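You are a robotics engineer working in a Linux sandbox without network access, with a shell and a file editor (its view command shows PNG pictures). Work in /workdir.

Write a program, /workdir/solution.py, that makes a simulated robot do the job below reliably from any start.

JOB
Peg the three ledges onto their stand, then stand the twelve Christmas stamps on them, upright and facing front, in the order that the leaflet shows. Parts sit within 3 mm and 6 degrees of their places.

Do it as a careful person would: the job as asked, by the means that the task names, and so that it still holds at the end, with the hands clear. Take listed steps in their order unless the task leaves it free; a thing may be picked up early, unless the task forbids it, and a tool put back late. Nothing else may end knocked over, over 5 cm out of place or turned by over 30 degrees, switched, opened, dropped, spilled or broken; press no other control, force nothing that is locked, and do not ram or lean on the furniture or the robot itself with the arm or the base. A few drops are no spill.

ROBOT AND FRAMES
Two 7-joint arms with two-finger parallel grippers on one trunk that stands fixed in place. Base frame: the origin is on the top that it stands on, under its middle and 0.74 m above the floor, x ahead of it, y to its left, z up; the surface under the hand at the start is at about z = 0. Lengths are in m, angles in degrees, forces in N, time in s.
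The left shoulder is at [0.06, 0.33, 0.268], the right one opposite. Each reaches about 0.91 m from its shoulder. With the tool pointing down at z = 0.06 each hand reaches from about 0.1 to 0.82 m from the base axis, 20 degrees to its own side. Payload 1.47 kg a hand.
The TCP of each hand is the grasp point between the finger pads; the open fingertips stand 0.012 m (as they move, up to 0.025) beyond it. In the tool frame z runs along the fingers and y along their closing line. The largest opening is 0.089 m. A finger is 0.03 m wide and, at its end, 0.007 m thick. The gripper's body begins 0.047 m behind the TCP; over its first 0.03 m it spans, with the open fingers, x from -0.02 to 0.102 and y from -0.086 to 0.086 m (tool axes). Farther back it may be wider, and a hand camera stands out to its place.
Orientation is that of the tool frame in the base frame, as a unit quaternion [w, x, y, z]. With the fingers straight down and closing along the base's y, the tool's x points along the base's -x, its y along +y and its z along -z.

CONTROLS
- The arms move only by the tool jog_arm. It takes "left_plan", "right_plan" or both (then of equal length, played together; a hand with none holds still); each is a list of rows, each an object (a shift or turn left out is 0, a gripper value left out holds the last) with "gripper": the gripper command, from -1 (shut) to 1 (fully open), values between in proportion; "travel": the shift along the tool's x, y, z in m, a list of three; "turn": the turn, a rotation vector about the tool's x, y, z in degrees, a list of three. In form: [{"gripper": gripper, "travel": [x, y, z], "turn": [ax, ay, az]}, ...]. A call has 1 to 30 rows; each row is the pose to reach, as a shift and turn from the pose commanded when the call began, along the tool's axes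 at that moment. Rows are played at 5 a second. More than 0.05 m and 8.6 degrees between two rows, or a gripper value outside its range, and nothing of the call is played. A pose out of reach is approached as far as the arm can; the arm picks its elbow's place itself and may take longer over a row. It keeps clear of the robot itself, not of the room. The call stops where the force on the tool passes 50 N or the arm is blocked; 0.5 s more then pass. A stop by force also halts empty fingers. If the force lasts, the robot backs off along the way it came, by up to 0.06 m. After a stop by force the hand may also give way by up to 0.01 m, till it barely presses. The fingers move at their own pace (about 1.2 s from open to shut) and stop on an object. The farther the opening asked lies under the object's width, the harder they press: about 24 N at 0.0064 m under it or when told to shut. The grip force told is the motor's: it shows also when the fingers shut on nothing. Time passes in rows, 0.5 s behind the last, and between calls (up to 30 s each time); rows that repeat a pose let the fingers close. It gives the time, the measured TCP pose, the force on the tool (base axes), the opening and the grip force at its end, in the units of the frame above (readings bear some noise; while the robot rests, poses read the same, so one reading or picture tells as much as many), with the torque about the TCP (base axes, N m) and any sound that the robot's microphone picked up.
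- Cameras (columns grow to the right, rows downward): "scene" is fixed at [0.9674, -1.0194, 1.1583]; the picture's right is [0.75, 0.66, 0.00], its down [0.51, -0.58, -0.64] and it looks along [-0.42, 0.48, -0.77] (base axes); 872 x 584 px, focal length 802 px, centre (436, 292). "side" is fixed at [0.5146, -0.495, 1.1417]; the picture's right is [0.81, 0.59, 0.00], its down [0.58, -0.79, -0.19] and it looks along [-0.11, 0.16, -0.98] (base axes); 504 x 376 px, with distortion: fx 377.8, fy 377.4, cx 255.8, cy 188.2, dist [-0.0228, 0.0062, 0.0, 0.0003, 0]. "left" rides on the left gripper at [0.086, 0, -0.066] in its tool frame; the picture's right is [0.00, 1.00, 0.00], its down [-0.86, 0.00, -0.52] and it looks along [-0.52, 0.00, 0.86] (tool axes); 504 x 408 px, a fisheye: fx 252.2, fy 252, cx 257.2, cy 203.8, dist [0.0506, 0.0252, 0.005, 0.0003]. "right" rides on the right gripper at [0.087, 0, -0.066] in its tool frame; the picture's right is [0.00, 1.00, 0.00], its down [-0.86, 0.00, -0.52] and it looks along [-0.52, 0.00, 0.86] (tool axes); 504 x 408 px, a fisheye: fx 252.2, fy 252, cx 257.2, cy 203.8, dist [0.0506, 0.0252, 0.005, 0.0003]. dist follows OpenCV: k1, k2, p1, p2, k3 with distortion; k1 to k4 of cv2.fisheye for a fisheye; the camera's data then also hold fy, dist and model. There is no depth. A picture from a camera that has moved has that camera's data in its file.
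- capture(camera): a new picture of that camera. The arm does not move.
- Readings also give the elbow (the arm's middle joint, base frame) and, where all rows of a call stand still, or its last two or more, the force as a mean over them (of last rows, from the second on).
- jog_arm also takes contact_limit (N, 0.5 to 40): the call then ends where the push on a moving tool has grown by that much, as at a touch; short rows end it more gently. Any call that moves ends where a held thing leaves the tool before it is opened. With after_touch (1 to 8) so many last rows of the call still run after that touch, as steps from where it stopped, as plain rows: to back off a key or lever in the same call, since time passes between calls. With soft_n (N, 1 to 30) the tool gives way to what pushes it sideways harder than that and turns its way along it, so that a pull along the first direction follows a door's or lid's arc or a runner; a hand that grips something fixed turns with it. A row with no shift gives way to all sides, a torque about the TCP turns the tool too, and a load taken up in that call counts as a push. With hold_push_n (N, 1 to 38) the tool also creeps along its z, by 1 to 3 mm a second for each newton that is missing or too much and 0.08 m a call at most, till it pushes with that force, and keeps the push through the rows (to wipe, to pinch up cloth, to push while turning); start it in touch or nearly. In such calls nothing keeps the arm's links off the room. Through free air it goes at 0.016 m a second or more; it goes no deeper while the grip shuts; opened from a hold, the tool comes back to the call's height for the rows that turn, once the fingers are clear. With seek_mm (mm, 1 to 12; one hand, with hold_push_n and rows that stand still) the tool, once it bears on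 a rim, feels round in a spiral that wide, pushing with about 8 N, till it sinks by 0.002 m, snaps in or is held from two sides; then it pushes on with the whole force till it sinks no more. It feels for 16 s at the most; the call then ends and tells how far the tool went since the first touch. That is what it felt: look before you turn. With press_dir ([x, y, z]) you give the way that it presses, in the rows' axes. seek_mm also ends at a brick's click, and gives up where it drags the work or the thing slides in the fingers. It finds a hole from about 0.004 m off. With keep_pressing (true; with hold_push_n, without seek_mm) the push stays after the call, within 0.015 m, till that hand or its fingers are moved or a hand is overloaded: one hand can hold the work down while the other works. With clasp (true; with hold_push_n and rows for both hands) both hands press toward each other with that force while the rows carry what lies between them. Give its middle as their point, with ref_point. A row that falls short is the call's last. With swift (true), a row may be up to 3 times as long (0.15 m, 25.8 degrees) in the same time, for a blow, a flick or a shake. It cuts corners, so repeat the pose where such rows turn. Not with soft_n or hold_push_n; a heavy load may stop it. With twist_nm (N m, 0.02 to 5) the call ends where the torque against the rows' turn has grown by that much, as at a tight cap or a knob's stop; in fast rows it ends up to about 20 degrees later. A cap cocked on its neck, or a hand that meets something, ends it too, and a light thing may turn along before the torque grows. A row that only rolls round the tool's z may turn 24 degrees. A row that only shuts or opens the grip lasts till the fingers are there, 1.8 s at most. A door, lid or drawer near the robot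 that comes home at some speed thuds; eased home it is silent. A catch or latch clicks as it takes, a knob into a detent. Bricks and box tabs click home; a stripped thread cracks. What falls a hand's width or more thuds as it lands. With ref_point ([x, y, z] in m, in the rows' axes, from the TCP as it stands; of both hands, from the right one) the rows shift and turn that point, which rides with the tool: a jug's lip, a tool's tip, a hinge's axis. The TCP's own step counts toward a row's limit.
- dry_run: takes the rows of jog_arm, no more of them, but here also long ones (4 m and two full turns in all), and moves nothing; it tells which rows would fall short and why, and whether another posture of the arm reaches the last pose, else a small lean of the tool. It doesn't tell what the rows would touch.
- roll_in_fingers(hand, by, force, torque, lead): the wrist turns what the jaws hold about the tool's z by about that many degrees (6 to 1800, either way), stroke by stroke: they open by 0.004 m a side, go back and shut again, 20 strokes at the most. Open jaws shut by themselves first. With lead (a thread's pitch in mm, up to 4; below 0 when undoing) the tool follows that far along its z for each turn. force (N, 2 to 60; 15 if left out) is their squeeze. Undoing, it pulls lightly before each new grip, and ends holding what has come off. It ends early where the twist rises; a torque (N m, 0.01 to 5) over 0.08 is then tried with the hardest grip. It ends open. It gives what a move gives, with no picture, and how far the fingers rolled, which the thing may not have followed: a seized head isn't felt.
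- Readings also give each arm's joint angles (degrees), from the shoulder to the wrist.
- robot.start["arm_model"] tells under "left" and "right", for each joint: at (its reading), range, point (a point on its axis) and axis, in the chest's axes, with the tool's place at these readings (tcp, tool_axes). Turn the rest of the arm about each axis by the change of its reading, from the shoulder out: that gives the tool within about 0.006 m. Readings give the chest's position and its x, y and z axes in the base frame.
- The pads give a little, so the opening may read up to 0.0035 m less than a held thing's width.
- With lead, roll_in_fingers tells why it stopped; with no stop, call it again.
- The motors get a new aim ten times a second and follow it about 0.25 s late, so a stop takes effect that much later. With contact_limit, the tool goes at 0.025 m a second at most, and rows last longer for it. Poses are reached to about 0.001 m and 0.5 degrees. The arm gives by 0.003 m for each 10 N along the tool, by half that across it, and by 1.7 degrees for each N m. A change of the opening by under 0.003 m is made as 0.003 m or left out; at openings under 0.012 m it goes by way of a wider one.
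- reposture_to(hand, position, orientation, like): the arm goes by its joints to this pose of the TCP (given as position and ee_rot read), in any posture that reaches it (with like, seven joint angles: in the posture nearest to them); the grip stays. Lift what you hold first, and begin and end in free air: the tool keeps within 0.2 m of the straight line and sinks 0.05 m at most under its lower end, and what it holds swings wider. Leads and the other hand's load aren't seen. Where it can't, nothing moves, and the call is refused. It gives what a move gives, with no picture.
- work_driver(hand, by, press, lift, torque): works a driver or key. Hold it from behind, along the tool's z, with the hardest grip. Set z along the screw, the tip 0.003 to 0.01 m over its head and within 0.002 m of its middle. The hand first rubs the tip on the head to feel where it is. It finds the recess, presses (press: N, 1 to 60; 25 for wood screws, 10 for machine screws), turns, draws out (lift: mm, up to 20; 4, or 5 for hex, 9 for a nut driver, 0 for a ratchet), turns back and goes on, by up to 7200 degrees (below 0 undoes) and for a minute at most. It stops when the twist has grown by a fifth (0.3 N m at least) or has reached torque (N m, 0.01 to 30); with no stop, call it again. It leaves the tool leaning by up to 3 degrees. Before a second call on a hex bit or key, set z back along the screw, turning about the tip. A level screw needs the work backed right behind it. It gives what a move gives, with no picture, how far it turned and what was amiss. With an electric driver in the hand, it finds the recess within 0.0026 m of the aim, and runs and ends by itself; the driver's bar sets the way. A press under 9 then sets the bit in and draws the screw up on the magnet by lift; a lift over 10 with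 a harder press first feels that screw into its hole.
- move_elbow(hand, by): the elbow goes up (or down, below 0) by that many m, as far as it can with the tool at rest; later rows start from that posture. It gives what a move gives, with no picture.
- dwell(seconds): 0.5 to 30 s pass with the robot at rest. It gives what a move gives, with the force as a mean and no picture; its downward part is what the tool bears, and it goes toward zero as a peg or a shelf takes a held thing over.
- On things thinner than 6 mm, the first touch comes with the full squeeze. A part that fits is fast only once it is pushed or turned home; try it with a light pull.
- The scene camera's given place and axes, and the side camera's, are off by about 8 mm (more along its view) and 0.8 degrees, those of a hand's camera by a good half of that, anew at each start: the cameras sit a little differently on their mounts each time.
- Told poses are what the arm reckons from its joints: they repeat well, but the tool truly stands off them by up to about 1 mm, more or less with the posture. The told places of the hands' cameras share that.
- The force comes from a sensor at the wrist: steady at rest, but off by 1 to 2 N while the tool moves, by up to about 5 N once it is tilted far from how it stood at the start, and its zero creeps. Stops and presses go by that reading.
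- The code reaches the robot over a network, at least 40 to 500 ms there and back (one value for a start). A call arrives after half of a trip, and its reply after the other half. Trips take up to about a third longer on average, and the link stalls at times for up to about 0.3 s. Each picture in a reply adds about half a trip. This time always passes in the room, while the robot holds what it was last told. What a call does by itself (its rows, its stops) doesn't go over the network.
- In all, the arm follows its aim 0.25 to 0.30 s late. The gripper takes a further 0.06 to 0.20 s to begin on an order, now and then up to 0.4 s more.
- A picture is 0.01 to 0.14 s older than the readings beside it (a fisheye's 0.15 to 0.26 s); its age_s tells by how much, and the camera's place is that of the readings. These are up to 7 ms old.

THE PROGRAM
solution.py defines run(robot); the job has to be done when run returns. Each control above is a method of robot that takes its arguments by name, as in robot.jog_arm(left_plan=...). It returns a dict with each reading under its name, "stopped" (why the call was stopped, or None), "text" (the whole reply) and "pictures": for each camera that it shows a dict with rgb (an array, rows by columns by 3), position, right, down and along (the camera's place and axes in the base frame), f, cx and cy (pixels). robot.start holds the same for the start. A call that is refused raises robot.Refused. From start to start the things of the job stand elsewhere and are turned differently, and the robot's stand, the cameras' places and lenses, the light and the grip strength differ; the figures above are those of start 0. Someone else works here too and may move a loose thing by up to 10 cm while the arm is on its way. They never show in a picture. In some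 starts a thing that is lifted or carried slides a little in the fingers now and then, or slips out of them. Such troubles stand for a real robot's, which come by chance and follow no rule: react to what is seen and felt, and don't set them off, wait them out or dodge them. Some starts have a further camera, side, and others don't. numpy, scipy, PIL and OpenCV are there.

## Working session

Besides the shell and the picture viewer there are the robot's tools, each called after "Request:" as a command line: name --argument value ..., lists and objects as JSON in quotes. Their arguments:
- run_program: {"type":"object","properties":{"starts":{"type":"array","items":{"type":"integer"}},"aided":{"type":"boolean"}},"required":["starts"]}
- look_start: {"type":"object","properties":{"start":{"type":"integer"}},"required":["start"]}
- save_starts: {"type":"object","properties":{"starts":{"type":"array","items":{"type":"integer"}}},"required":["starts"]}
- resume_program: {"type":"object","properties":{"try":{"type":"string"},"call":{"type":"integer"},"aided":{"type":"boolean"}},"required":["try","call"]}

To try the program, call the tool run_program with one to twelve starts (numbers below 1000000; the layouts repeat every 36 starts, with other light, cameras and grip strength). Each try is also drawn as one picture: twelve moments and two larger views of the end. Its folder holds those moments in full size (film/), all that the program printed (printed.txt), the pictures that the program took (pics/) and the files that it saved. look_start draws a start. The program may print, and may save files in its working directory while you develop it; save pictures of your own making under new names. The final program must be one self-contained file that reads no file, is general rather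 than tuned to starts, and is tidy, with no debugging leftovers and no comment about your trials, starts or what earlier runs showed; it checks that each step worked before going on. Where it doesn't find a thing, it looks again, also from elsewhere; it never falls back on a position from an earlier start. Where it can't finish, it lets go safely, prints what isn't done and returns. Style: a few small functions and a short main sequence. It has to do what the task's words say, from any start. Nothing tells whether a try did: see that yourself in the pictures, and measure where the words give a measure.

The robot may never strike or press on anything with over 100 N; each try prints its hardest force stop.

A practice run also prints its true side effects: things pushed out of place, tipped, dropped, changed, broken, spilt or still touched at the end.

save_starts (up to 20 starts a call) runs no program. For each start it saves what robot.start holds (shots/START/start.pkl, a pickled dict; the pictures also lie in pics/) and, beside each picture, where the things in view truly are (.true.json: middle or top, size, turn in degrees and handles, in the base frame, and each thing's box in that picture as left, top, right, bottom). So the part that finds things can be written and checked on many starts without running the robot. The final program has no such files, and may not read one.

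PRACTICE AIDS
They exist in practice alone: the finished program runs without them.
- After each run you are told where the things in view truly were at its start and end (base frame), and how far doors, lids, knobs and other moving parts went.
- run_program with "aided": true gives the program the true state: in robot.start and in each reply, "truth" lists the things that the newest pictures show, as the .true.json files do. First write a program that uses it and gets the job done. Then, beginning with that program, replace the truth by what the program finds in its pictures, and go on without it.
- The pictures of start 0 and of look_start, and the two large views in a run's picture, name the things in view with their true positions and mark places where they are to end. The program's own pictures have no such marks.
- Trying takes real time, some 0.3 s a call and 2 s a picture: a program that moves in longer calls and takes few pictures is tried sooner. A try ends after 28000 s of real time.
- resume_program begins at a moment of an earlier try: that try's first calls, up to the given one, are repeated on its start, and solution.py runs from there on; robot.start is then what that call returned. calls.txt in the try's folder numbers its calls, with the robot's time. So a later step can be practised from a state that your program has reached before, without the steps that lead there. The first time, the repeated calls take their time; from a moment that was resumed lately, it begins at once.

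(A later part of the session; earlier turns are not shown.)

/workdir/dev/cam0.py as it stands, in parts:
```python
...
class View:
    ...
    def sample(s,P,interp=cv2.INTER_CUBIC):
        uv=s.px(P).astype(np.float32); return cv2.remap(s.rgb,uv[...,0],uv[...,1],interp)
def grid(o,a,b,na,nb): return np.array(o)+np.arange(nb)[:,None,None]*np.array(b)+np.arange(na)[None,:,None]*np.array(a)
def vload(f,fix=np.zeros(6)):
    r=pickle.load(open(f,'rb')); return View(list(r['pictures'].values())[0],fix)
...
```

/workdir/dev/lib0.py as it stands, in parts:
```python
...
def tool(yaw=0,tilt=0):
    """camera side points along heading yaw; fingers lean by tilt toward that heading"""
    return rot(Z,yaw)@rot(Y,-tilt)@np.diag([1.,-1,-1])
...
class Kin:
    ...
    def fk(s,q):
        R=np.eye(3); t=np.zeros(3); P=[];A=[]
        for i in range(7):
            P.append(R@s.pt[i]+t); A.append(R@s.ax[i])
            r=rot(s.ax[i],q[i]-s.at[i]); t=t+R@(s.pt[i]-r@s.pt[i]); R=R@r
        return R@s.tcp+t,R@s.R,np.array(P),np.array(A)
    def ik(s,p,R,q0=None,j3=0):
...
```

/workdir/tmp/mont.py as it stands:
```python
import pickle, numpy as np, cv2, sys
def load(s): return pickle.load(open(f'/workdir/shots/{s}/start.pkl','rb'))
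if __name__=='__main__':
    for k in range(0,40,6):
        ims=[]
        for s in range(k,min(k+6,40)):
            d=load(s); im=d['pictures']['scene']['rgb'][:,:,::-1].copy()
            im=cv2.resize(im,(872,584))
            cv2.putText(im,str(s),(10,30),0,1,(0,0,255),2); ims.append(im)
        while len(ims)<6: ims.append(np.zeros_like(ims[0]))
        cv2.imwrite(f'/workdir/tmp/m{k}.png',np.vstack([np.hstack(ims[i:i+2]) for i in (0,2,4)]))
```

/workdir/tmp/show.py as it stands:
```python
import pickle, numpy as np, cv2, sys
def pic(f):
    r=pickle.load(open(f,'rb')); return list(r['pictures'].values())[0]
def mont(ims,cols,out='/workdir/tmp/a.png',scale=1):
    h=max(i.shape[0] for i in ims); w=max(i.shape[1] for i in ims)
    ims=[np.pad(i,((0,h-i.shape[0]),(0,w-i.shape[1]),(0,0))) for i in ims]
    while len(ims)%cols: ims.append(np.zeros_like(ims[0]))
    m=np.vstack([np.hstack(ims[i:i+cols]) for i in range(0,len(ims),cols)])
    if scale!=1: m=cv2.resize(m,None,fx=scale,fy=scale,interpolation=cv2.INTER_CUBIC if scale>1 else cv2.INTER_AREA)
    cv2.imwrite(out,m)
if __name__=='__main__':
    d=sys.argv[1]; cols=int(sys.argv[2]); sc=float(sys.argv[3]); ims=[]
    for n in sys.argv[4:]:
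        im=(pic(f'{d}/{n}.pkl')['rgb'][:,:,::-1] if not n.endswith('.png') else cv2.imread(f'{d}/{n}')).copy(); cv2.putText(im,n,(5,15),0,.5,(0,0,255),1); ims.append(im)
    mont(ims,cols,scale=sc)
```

View /workdir/start0/pics/000_scene.png

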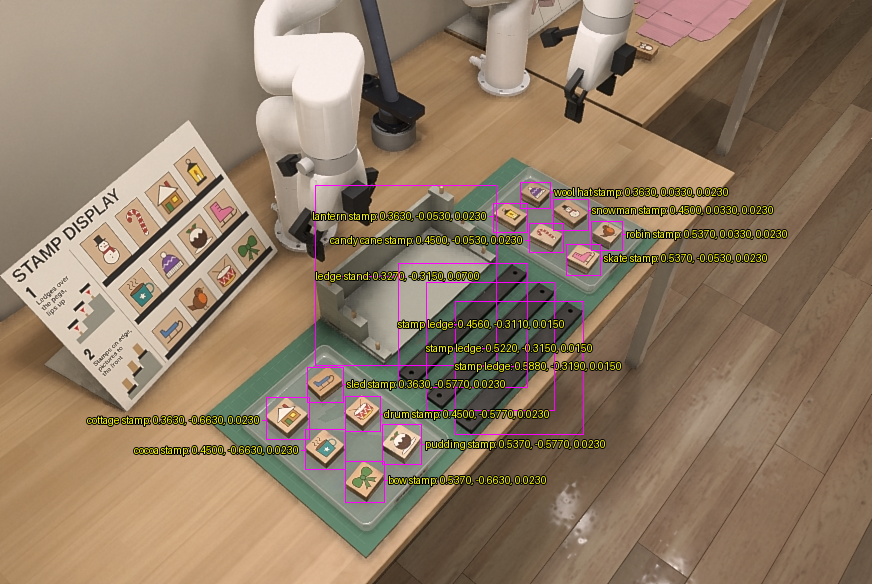

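View /workdir/tmp/b.png

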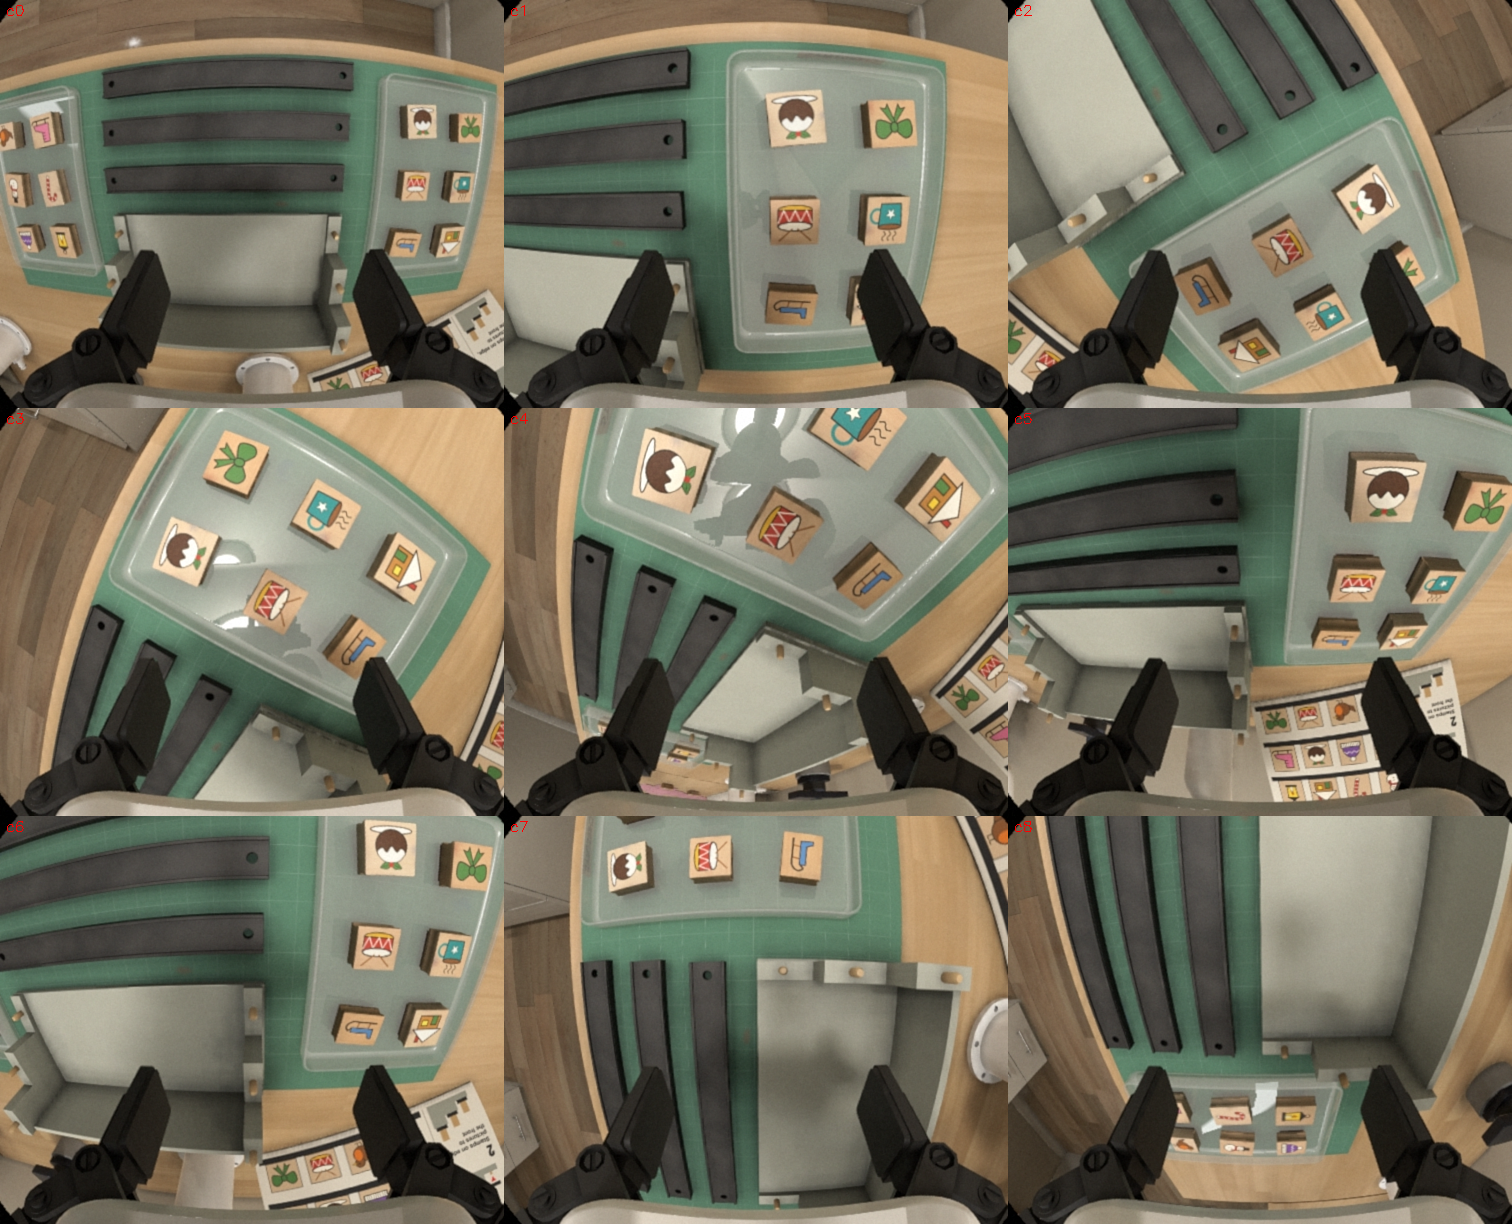

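View /workdir/tmp/a.png

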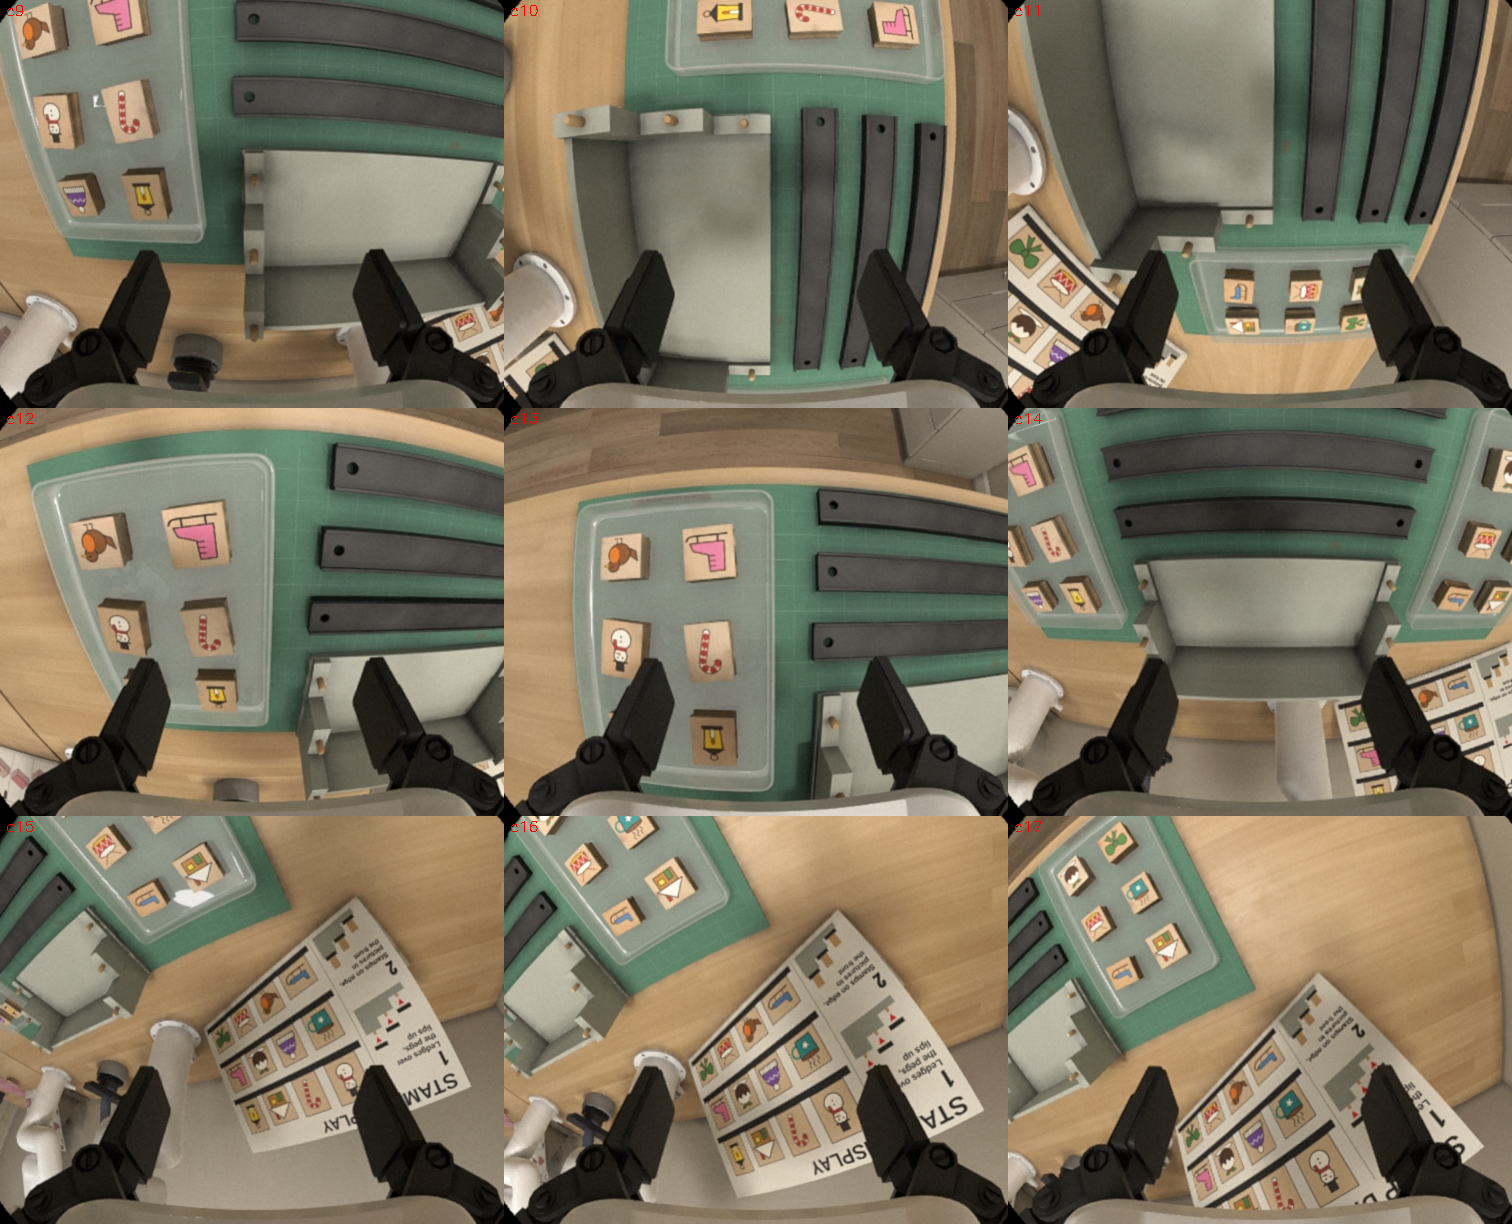

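```bash
cd /workdir; cat > tmp/k1.py <<'E'
import sys,json; sys.path[:0]=['/workdir/tmp','/workdir/dev']
from lib0 import *
from mont import load
np.set_printoptions(precision=3,suppress=True,linewidth=170)
d=load(0); K=Kin(d,'right'); print(K.rng); print(K.pt); print(K.ax); print(K.at)
for s in range(36):
    T=json.load(open(f'shots/{s}/pics/000_scene.true.json'))['things']
    st=[t for t in T if t['name']=='ledge stand'][0]; print(s,st['centre'][:2],st['yaw'],end=' | ')
print()
for s in (2,34,15,23,1,0):
    T=json.load(open(f'shots/{s}/pics/000_scene.true.json'))['things']; K=Kin(load(s),'right')
    print('start',s)
    for t in T:
        if t['name'].split()[0] in('sled','cottage','lantern','drum'):
            R=tool(t['yaw']-90,45); p=np.array(t['centre'])+[-0.016,0,0.017]
            for j3 in (0,):
                sg=1 if p[1]<-0.33 else -1
                az=np.degrees(np.arctan2(p[1]+0.33,p[0]-0.16-0.06))
                q,e=K.ik(p,R,[az,0,0,20,sg*100,40,-sg*140],j3); P=K.fk(q)[2]
                print('  ',t['name'],p,j3,np.round(q),'%.4f'%e,P[3],P[5])
E
python tmp/k1.py; grep -n "over\|down" runs/008_start2/printed.txt | head -70 | cut -c1-220
```

```text
[[-175.  175.]
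 [-116.  118.]
 [-175.  175.]
 [  -3.  181.]
 [-175.  175.]
 [ -95.  178.]
 [-175.  175.]]
[[ 0.06  -0.33   0.268]
 [ 0.06  -0.33   0.268]
 [-0.031 -0.182  0.504]
 [ 0.006 -0.205  0.533]
 [ 0.277 -0.428  0.543]
 [ 0.277 -0.428  0.543]
 [ 0.333 -0.48   0.447]]
[[ 0.     0.     1.   ]
 [ 0.85   0.526  0.   ]
 [-0.312  0.504  0.805]
 [ 0.626  0.747 -0.225]
 [ 0.725 -0.664 -0.185]
 [ 0.675  0.738 -0.003]
 [-0.001 -0.002 -1.   ]]
[-58.26 -36.38  22.31 135.24  13.09  79.29 137.39]
0 [0.327, -0.315] 90.0 | 1 [0.277, -0.315] 90.0 | 2 [0.327, -0.265] 90.0 | 3 [0.277, -0.315] 90.0 | 4 [0.283, -0.303] 90.0 | 5 [0.277, -0.315] 90.0 | 6 [0.331, -0.27] 90.0 | 7 [0.281, -0.297] 90.0 | 8 [0.277, -0.315] 90.0 | 9 [0.327, -0.265] 90.0 | 10 [0.277, -0.315] 90.0 | 11 [0.327, -0.265] 90.0 | 12 [0.277, -0.315] 90.0 | 13 [0.331, -0.287] 90.0 | 14 [0.277, -0.315] 90.0 | 15 [0.287, -0.337] 90.0 | 16 [0.327, -0.265] 90.0 | 17 [0.277, -0.315] 90.0 | 18 [0.277, -0.315] 90.0 | 19 [0.277, -0.265] 90.0 | 20 [0.284, -0.295] 90.0 | 21 [0.334, -0.32] 90.0 | 22 [0.277, -0.265] 90.0 | 23 [0.277, -0.215] 90.0 | 24 [0.277, -0.315] 90.0 | 25 [0.332, -0.26] 90.0 | 26 [0.327, -0.265] 90.0 | 27 [0.329, -0.248] 86.0 | 28 [0.277, -0.265] 90.0 | 29 [0.327, -0.265] 90.0 | 30 [0.327, -0.265] 90.0 | 31 [0.327, -0.265] 90.0 | 32 [0.333, -0.229] 90.0 | 33 [0.33, -0.281] 90.0 | 34 [0.236, -0.218] 90.0 | 35 [0.282, -0.228] 90.0 | 
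start 2
   sled stamp [ 0.347 -0.527  0.04 ] 0 [ -54. -155.    0.  232.   33.   73.  -49.] 0.0000 [-0.039 -0.192  0.023] [ 0.145 -0.448  0.179]
   drum stamp [ 0.434 -0.527  0.04 ] 0 [ -34.    8.    0.  149.  124.   29. -153.] 0.0000 [ 0.139 -0.383  0.55 ] [ 0.307 -0.495  0.263]
   cottage stamp [ 0.347 -0.613  0.04 ] 0 [ -57.    8.    0.  150.   98.   37. -149.] 0.0000 [ 0.111 -0.409  0.55 ] [ 0.218 -0.576  0.261]
   lantern stamp [ 0.347 -0.003  0.04 ] 0 [ 61.  13.   0. 144. -93.  38. 146.] 0.0000 [ 0.116 -0.228  0.542] [ 0.217 -0.046  0.259]
start 34
   sled stamp [ 0.256 -0.479  0.04 ] 0 [-247. -192.    0.  172.   48.  237. -202.] 0.0000 [ 0.056 -0.319 -0.029] [ 0.129 -0.496  0.264]
   drum stamp [ 0.343 -0.479  0.04 ] 0 [ -50. -146.    0.  227.   36.   70.  -55.] 0.0000 [-0.074 -0.17   0.055] [ 0.136 -0.421  0.183]
   cottage stamp [ 0.257 -0.565  0.04 ] 0 [ -71.   -3.    0.  165.   88.   43. -154.] 0.0000 [ 0.072 -0.364  0.563] [ 0.13  -0.536  0.263]
   lantern stamp [0.256 0.045 0.04 ] 0 [ 79.  15.   0. 141. -76.  46. 145.] 0.0000 [ 0.084 -0.207  0.538] [0.126 0.002 0.259]
start 15
   sled stamp [ 0.306 -0.599  0.04 ] 0 [ -61.    2.    0.  158.  104.   37. -153.] 0.0000 [ 0.092 -0.387  0.559] [ 0.184 -0.551  0.262]
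   drum stamp [ 0.393 -0.599  0.04 ] 0 [ -49.   11.    0.  147.  106.   34. -148.] 0.0000 [ 0.129 -0.409  0.547] [ 0.264 -0.561  0.26 ]
   cottage stamp [ 0.306 -0.685  0.04 ] 0 [ -70.   14.    0.  142.   83.   42. -145.] 0.0000 [ 0.102 -0.446  0.539] [ 0.175 -0.644  0.258]
   lantern stamp [ 0.307 -0.075  0.04 ] 0 [ 61.   2.   0. 158. -98.  39. 152.] 0.0000 [ 0.09  -0.275  0.559] [ 0.18  -0.11   0.262]
start 23
   sled stamp [ 0.297 -0.477  0.04 ] 0 [ -53. -123.    0.  220.   39.   56.  -61.] 0.0000 [-0.105 -0.111  0.153] [ 0.105 -0.39   0.189]
   drum stamp [ 0.384 -0.477  0.04 ] 0 [ -31.   -1.    0.  162.  131.   30. -159.] 0.0000 [ 0.1   -0.354  0.562] [ 0.259 -0.452  0.265]
   cottage stamp [ 0.297 -0.563  0.04 ] 0 [ -61.   -1.    0.  163.   98.   39. -153.] 0.0000 [ 0.082 -0.37   0.562] [ 0.17  -0.531  0.262]
   lantern stamp [0.297 0.047 0.04 ] 0 [ 72.  16.   0. 139. -81.  43. 144.] 0.0000 [ 0.1   -0.204  0.535] [0.166 0.002 0.258]
start 1
   sled stamp [ 0.297 -0.577  0.04 ] 0 [ -60.   -1.    0.  162.  106.   37. -154.] 0.0000 [ 0.083 -0.371  0.562] [ 0.175 -0.531  0.263]
   drum stamp [ 0.384 -0.577  0.04 ] 0 [ -47.    8.    0.  151.  109.   34. -151.] 0.0000 [ 0.121 -0.396  0.551] [ 0.256 -0.542  0.261]
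   cottage stamp [ 0.297 -0.663  0.04 ] 0 [ -70.   11.    0.  146.   85.   42. -147.] 0.0000 [ 0.097 -0.432  0.545] [ 0.167 -0.624  0.26 ]
   lantern stamp [ 0.297 -0.053  0.04 ] 0 [ 66.   4.   0. 156. -93.  40. 151.] 0.0000 [ 0.09  -0.263  0.556] [ 0.169 -0.09   0.261]
start 0
   sled stamp [ 0.347 -0.577  0.04 ] 0 [ -51.    3.    0.  157.  115.   33. -154.] 0.0000 [ 0.104 -0.383  0.558] [ 0.225 -0.53   0.263]
   drum stamp [ 0.434 -0.577  0.04 ] 0 [ -41.   12.    0.  144.  113.   31. -149.] 0.0000 [ 0.147 -0.404  0.543] [ 0.305 -0.54   0.26 ]
   cottage stamp [ 0.347 -0.663  0.04 ] 0 [ -62.   14.    0.  142.   91.   39. -145.] 0.0000 [ 0.117 -0.437  0.54 ] [ 0.216 -0.622  0.258]
   lantern stamp [ 0.347 -0.053  0.04 ] 0 [  56.    7.    0.  151. -100.   37.  150.] 0.0000 [ 0.11  -0.255  0.552] [ 0.219 -0.091  0.261]
3:over t=9.9 [ 0.4562 -0.2552  0.1164] err [ 0.2  0.2 -0.3] [-0.02  0.03  0.08] q [2.7, 12.5, 26.8, 126.2, -42.0, 71.9, 144.1] F [ 1.1 -0.4 -0.6] T [ 0.    0.12 -0.1 ] o 0.0541 0.0  
4:down t=11.0 [ 0.4563 -0.2556  0.0467] err [ 0.3 -0.2 -0. ] [-0.1  -0.05  0.1 ] q [4.6, 22.4, 24.0, 126.4, -48.5, 66.4, 152.2] F [ 1.2 -0.4 -0.2] T [ 0.04  0.14 -0.13] o 0.0541 0.0  
5:down t=12.0 [ 0.4559 -0.2558  0.0364] err [-0.1 -0.4 -0.3] [ 0.05 -0.05  0.1 ] q [4.9, 23.8, 23.5, 126.3, -49.4, 65.6, 153.3] F [ 1.1 -0.4 -0.3] T [ 0.02  0.13 -0.11] o 0.0541 0.0  
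16:over t=29.9 [ 0.5218 -0.2601  0.1162] err [-0.2 -0.7 -0.5] [ 0.34 -0.08 -0.23] q [5.0, 21.6, 21.5, 113.5, -44.7, 74.0, 140.4] F [ 1.  -0.5 -0.4] T [ 0.02  0.11 -0.09] o 0.0545 0.1  
17:down t=31.0 [ 0.5221 -0.2596  0.0468] err [ 0.1 -0.2  0.1] [ 0.23 -0.19 -0.28] q [6.8, 29.9, 18.9, 113.7, -49.2, 68.4, 146.8] F [ 1.2 -0.4  0.1] T [ 0.06  0.14 -0.11] o 0.0545 0.1  
18:down t=32.0 [ 0.5215 -0.26    0.0367] err [-0.5 -0.6  0. ] [ 0.34 -0.08 -0.23] q [5.4, 31.4, 20.3, 113.6, -50.7, 68.1, 148.2] F [ 1.3 -0.3 -0.4] T [ 0.01  0.16 -0.13] o 0.0545 0.1  
29:over t=51.7 [ 0.5881 -0.2638  0.1165] err [ 0.1 -0.4 -0.2] [ 0.08  0.02 -0.18] q [6.8, 31.5, 18.2, 98.3, -46.7, 77.3, 135.6] F [ 1.1 -0.4 -0.7] T [-0.01  0.12 -0.11] o 0.0545 0.0  
30:down t=52.8 [ 0.5887 -0.2637  0.0475] err [ 0.7 -0.3  0.8] [ 0.16 -0.11 -0.3 ] q [8.2, 38.6, 15.8, 98.7, -49.5, 71.7, 140.7] F [ 1.5 -0.2  0.4] T [ 0.07  0.16 -0.13] o 0.0545 0.1  
31:down t=53.8 [ 0.5876 -0.2638  0.0372] err [-0.4 -0.4  0.5] [ 0.08  0.02 -0.18] q [6.9, 40.0, 17.3, 98.6, -50.9, 71.5, 141.9] F [ 1.2 -0.6 -0.4] T [ 0.03  0.15 -0.12] o 0.0545 0.0  
44:over t=80.4 [0.4411 0.0843 0.0802] err [0.2 0.3 0.1] [-0.06  0.25 -0.11] q [54.6, 24.2, 3.4, 119.0, -75.6, 42.1, 125.3] F [1.1 0.1 2.2] T [ 0.    0.32 -0.04] o 0.0604 0.2  
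45:down t=81.3 [0.4412 0.0846 0.048 ] err [ 0.3  0.6 -0.1] [ 0.04  0.24 -0.07] q [55.2, 28.7, 2.6, 117.8, -79.2, 41.1, 130.1] F [1.2 0.3 1.9] T [-0.01  0.32 -0.05] o 0.0604 0.2  
46:down t=82.3 [0.4409 0.0843 0.04  ] err [ 0.   0.3 -0.1] [0.   0.25 0.04] q [55.3, 29.7, 2.4, 117.6, -80.1, 40.9, 131.2] F [1.  0.1 2.2] T [ 0.01  0.31 -0.02] o 0.0604 0.1  
59:over t=108.2 [ 0.4404 -0.0049  0.0796] err [ 0.8 -0.8 -0.8] [-0.16  0.13 -0.23] q [32.8, 12.5, 13.6, 136.5, -101.7, 30.2, 132.4] F [0.6 0.1 2.1] T [-0.04  0.27 -0.02] o 0.0568 0.0  
60:down t=109.1 [ 0.4401 -0.0037  0.048 ] err [ 0.5  0.4 -0.4] [-0.16  0.13 -0.23] q [33.2, 18.0, 13.7, 135.0, -107.9, 32.4, 139.1] F [0.6 0.2 2.6] T [-0.06  0.34 -0.03] o 0.0568 0.1  
61:down t=110.0 [ 0.4396 -0.0045  0.0398] err [ 0.  -0.4 -0.6] [-0.16  0.13 -0.23] q [33.3, 19.3, 13.7, 134.7, -109.3, 32.9, 140.6] F [0.6 0.1 2.6] T [-0.04  0.31  0.  ] o 0.0568 0.0  
74:over t=133.6 [ 0.3519 -0.6134  0.0803] err [-0.2 -0.2  0.5] [-0.03  0.08 -0.02] q [-6.8, 0.1, -49.4, 151.8, 90.5, 36.4, -138.3] F [0.6 0.3 2.2] T [-0.04  0.28 -0.04] o 0.0627 0.0  
75:down t=134.5 [ 0.3518 -0.6136  0.0485] err [-0.3 -0.4  0.7] [-0.08  0.08  0.08] q [-8.1, 10.2, -48.8, 150.4, 99.1, 43.7, -145.5] F [0.9 0.1 2.5] T [-0.02  0.34 -0.03] o 0.0627 0.1  
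76:down t=135.4 [ 0.3514 -0.6137  0.0403] err [-0.7 -0.5  0.5] [-0.08  0.08  0.08] q [-8.6, 12.5, -48.3, 150.0, 100.9, 45.4, -146.9] F [1.  0.1 2.3] T [-0.02  0.33 -0.03] o 0.0627 0.0  
89:over t=160.4 [ 0.3534 -0.0031  0.08  ] err [ 0.2 -0.1 -0.2] [-0.21  0.08 -0.09] q [25.4, 7.1, 35.4, 144.8, -87.9, 41.8, 136.3] F [0.7 0.1 2.4] T [-0.02  0.3  -0.04] o 0.0568 0.1  
90:down t=161.3 [ 0.3537 -0.0032  0.0482] err [ 0.5 -0.2 -0. ] [-0.27  0.08 -0.24] q [26.5, 14.2, 34.4, 143.4, -94.8, 45.1, 142.8] F [0.8 0.1 2.4] T [ 0.    0.32 -0.02] o 0.0568 0.1  
91:down t=162.2 [ 0.3535 -0.0032  0.0396] err [ 0.3 -0.2 -0.6] [-0.11  0.08 -0.04] q [26.9, 16.0, 34.0, 143.1, -96.4, 46.0, 144.3] F [0.9 0.2 2.5] T [-0.02  0.33 -0.04] o 0.0568 0.0  
104:over t=186.1 [ 0.4351 -0.613   0.0801] err [-1.1  0.2 -0.1] [-0.04  0.23 -0.02] q [-31.1, 8.4, -13.3, 141.8, 99.0, 32.0, -134.9] F [1.1 0.2 2.6] T [-0.03  0.37 -0.04] o 0.0587 0.1  
105:down t=187.1 [ 0.4351 -0.6135  0.048 ] err [-1.1 -0.3 -0.2] [-0.03  0.18 -0.02] q [-31.5, 14.3, -13.4, 140.2, 105.3, 34.1, -141.9] F [0.2 0.3 2.7] T [-0.02  0.29 -0.04] o 0.0587 0.0  
106:down t=188.1 [ 0.4354 -0.6134  0.0403] err [-0.8 -0.2  0.1] [-0.03  0.18 -0.02] q [-31.5, 15.7, -13.4, 139.8, 106.8, 34.7, -143.5] F [0.8 0.  2.9] T [ 0.    0.37 -0.02] o 0.0587 0.1  
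119:over t=211.7 [0.3491 0.0824 0.0782] err [-0.5 -0.1 -2.1] [-0.17 -0.03 -0.09] q [49.8, 17.0, 17.8, 130.8, -81.7, 45.1, 132.0] F [0.8 0.3 2.7] T [-0.03  0.35 -0.04] o 0.0568 0.1  
120:down t=212.7 [0.3493 0.0819 0.0463] err [-0.3 -0.6 -2. ] [-0.22 -0.03  0.02] q [50.5, 22.1, 16.9, 129.6, -86.6, 45.5, 137.3] F [0.9 0.1 2.6] T [-0.03  0.36 -0.03] o 0.0568 0.0  
121:down t=213.7 [0.3496 0.0817 0.0379] err [ 0.  -0.8 -2.4] [-0.17 -0.03 -0.09] q [50.7, 23.5, 16.6, 129.3, -87.8, 45.5, 138.6] F [0.6 0.4 2.7] T [-0.05  0.32 -0.05] o 0.0568 0.1  
134:over t=236.5 [ 0.5229 -0.5286  0.0802] err [-0.2 -0.1  0.3] [-0.24  0.02 -0.02] q [-34.8, 12.4, 8.6, 135.8, 109.9, 22.1, -136.8] F [0.5 0.4 2.8] T [-0.07  0.32 -0.05] o 0.062 0.0  
135:down t=237.3 [ 0.5236 -0.5286  0.048 ] err [ 0.5 -0.1  0.1] [-0.17 -0.13  0.13] q [-34.1, 17.9, 7.3, 134.0, 116.8, 23.7, -145.4] F [0.9 0.7 2.5] T [-0.12  0.35 -0.08] o 0.062 0.1  
136:down t=238.3 [ 0.5236 -0.5291  0.0403] err [ 0.5 -0.6  0.4] [-0.24 -0.13 -0.02] q [-33.9, 19.2, 6.9, 133.5, 118.3, 24.1, -147.2] F [0.6 0.4 2.9] T [-0.07  0.34 -0.05] o 0.062 0.1  
149:over t=260.8 [ 0.5243 -0.004   0.0799] err [-0.2  0.1 -0.1] [ 0.03  0.29 -0.02] q [49.6, 21.6, -13.1, 123.5, -100.1, 18.7, 128.1] F [0.6 0.3 2.7] T [-0.06  0.32 -0.04] o 0.0607 0.0  
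150:down t=261.8 [ 0.5249 -0.0037  0.0488] err [0.4 0.4 0.8] [-0.01  0.18  0.09] q [48.9, 26.3, -12.1, 121.5, -107.0, 19.3, 136.4] F [0.6 0.4 2.6] T [-0.07  0.32 -0.05] o 0.0607 0.1  
151:down t=262.7 [ 0.5242 -0.0038  0.0396] err [-0.3  0.3 -0.4] [-0.01  0.29  0.09] q [48.7, 27.6, -11.6, 121.0, -108.6, 19.6, 138.3] F [ 0.2 -0.1  3. ] T [-0.02  0.33 -0.01] o 0.0607 0.0  
164:over t=286.6 [ 0.3464 -0.5245  0.08  ] err [0.2 0.7 0.2] [-0.11  0.15 -0.01] q [30.7, -39.5, -89.5, 178.2, 3.0, -23.2, -65.0] F [ 0.9 -0.1  2.5] T [ 0.04  0.34 -0.02] o 0.0627 0.1  
165:down t=287.7 [ 0.3465 -0.5244  0.0482] err [0.3 0.8 0.4] [-0.01  0.14  0.04] q [45.5, -44.7, -106.8, 176.2, 2.1, -31.8, -71.2] F [ 0.7 -0.1  2.5] T [ 0.04  0.31 -0.02] o 0.0627 0.0  
166:down t=288.9 [ 0.3465 -0.5243  0.0442] err [0.3 0.9 4.4] [-0.22  0.15 -0.05] q [47.4, -45.5, -108.7, 175.9, 2.2, -33.2, -72.0] F [0.8 0.2 3.1] T [-0.02  0.32 -0.05] o 0.0627 0.8 stopped in row 1 (right hand): the for
179:over t=316.9 [0.5201 0.0823 0.0813] err [-1.7 -0.4  1.2] [-0.03  0.08 -0.02] q [62.8, 30.0, -17.6, 112.6, -75.3, 24.3, 116.0] F [0.6 0.  2.5] T [-0.01  0.31 -0.01] o 0.0604 0.0  
180:down t=318.0 [0.5205 0.082  0.0488] err [-1.3 -0.7  0.7] [-0.03  0.08 -0.02] q [63.3, 34.7, -18.5, 110.9, -79.4, 22.6, 121.9] F [0.7 0.1 2.6] T [-0.02  0.33 -0.03] o 0.0604 0.0  
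181:down t=318.9 [0.5206 0.0819 0.0416] err [-1.2 -0.8  1.5] [-0.03  0.08 -0.02] q [63.4, 35.7, -18.8, 110.5, -80.3, 22.3, 123.3] F [0.6 0.  2.7] T [0.   0.33 0.  ] o 0.0604 0.0  
194:over t=342.8 [ 0.4337 -0.5272  0.08  ] err [ 0.   0.1 -0.2] [ 0.12  0.08 -0.08] q [1.6, 0.2, -34.0, 151.3, 114.7, 25.4, -141.7] F [ 0.7 -0.1  2.7] T [0.   0.35 0.  ] o 0.0581 0.0  
195:down t=343.8 [ 0.4342 -0.5274  0.0482] err [ 0.5 -0.1 -0. ] [ 0.12  0.08 -0.08] q [0.9, 8.0, -34.2, 150.2, 121.2, 31.8, -147.7] F [0.9 0.  2.4] T [-0.01  0.31 -0.02] o 0.0581 0.1  
196:down t=344.7 [ 0.4331 -0.527   0.04  ] err [-0.6  0.3 -0.2] [ 0.12  0.08 -0.08] q [5.0, 10.4, -38.5, 150.2, 122.5, 34.1, -148.3] F [ 0.5 -0.1  2.6] T [0.01 0.31 0.  ] o 0.0581 0.1  
209:over t=369.1 [ 0.5207 -0.6151  0.0793] err [-0.9 -0.5 -0.6] [-0.11  0.28 -0.08] q [-38.1, 18.3, 0.8, 128.1, 93.8, 28.7, -128.4] F [ 0.5 -0.2  2.8] T [-0.01  0.33  0.01] o 0.062 0.0  
210:down t=370.0 [ 0.5211 -0.6155  0.0476] err [-0.5 -0.9 -0.3] [-0.1   0.13 -0.08] q [-38.3, 23.2, 0.8, 126.4, 99.6, 29.2, -135.1] F [0.3 0.7 2.5] T [-0.09  0.28 -0.08] o 0.062 0.1  
211:down t=370.9 [ 0.5206 -0.615   0.0396] err [-1.  -0.4 -0.3] [-0.1   0.13 -0.08] q [-38.3, 24.4, 0.8, 126.0, 101.0, 29.3, -136.7] F [ 0.8 -0.1  2.7] T [-0.02  0.35  0.  ] o 0.062 0.1  
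```

```bash
cd /workdir; cat > tmp/lf1.py <<'E'
import sys,json; sys.path[:0]=['/workdir/tmp','/workdir/dev']
from cam0 import *; from lib0 import *
np.set_printoptions(precision=3,suppress=True,linewidth=170)
fix=np.load('tmp/fix006.npy')
d=np.load('tmp/leaf.npz'); print({k:d[k] for k in d})
C=np.array([0.327,-0.265,0])
bl,br,tl=C+[-0.096,-0.527,0.004],C+[-0.276,-0.142,0.004],C+[-0.235,-0.592,0.265]
a=(br-bl)/np.linalg.norm(br-bl); b=(bl-tl)/np.linalg.norm(bl-tl)
ims=[]
for n in ('c15','c16'):
    v=vload(f'runs/006_start2/{n}.pkl',fix)
    ims.append(v.sample(grid(tl-0.02*a-0.02*b,a*0.0005,b*0.0005,920,680)))
cv2.imwrite('tmp/a.png',np.hstack(ims)[:,:,::-1])
E
python tmp/lf1.py; python tmp/show.py runs/008_start2 4 0.9 s00a s00b s00c s00d s12a s12b s12c s12d s21a s21b s21c s21d; cp tmp/a.png tmp/b.png; python tmp/lf1.py >/dev/null
```

```text
{'o': array([ 0.116, -0.939,  0.288]), 'r': array([-0.422,  0.906,  0.   ]), 'u': array([-0.458, -0.213,  0.863])}
```

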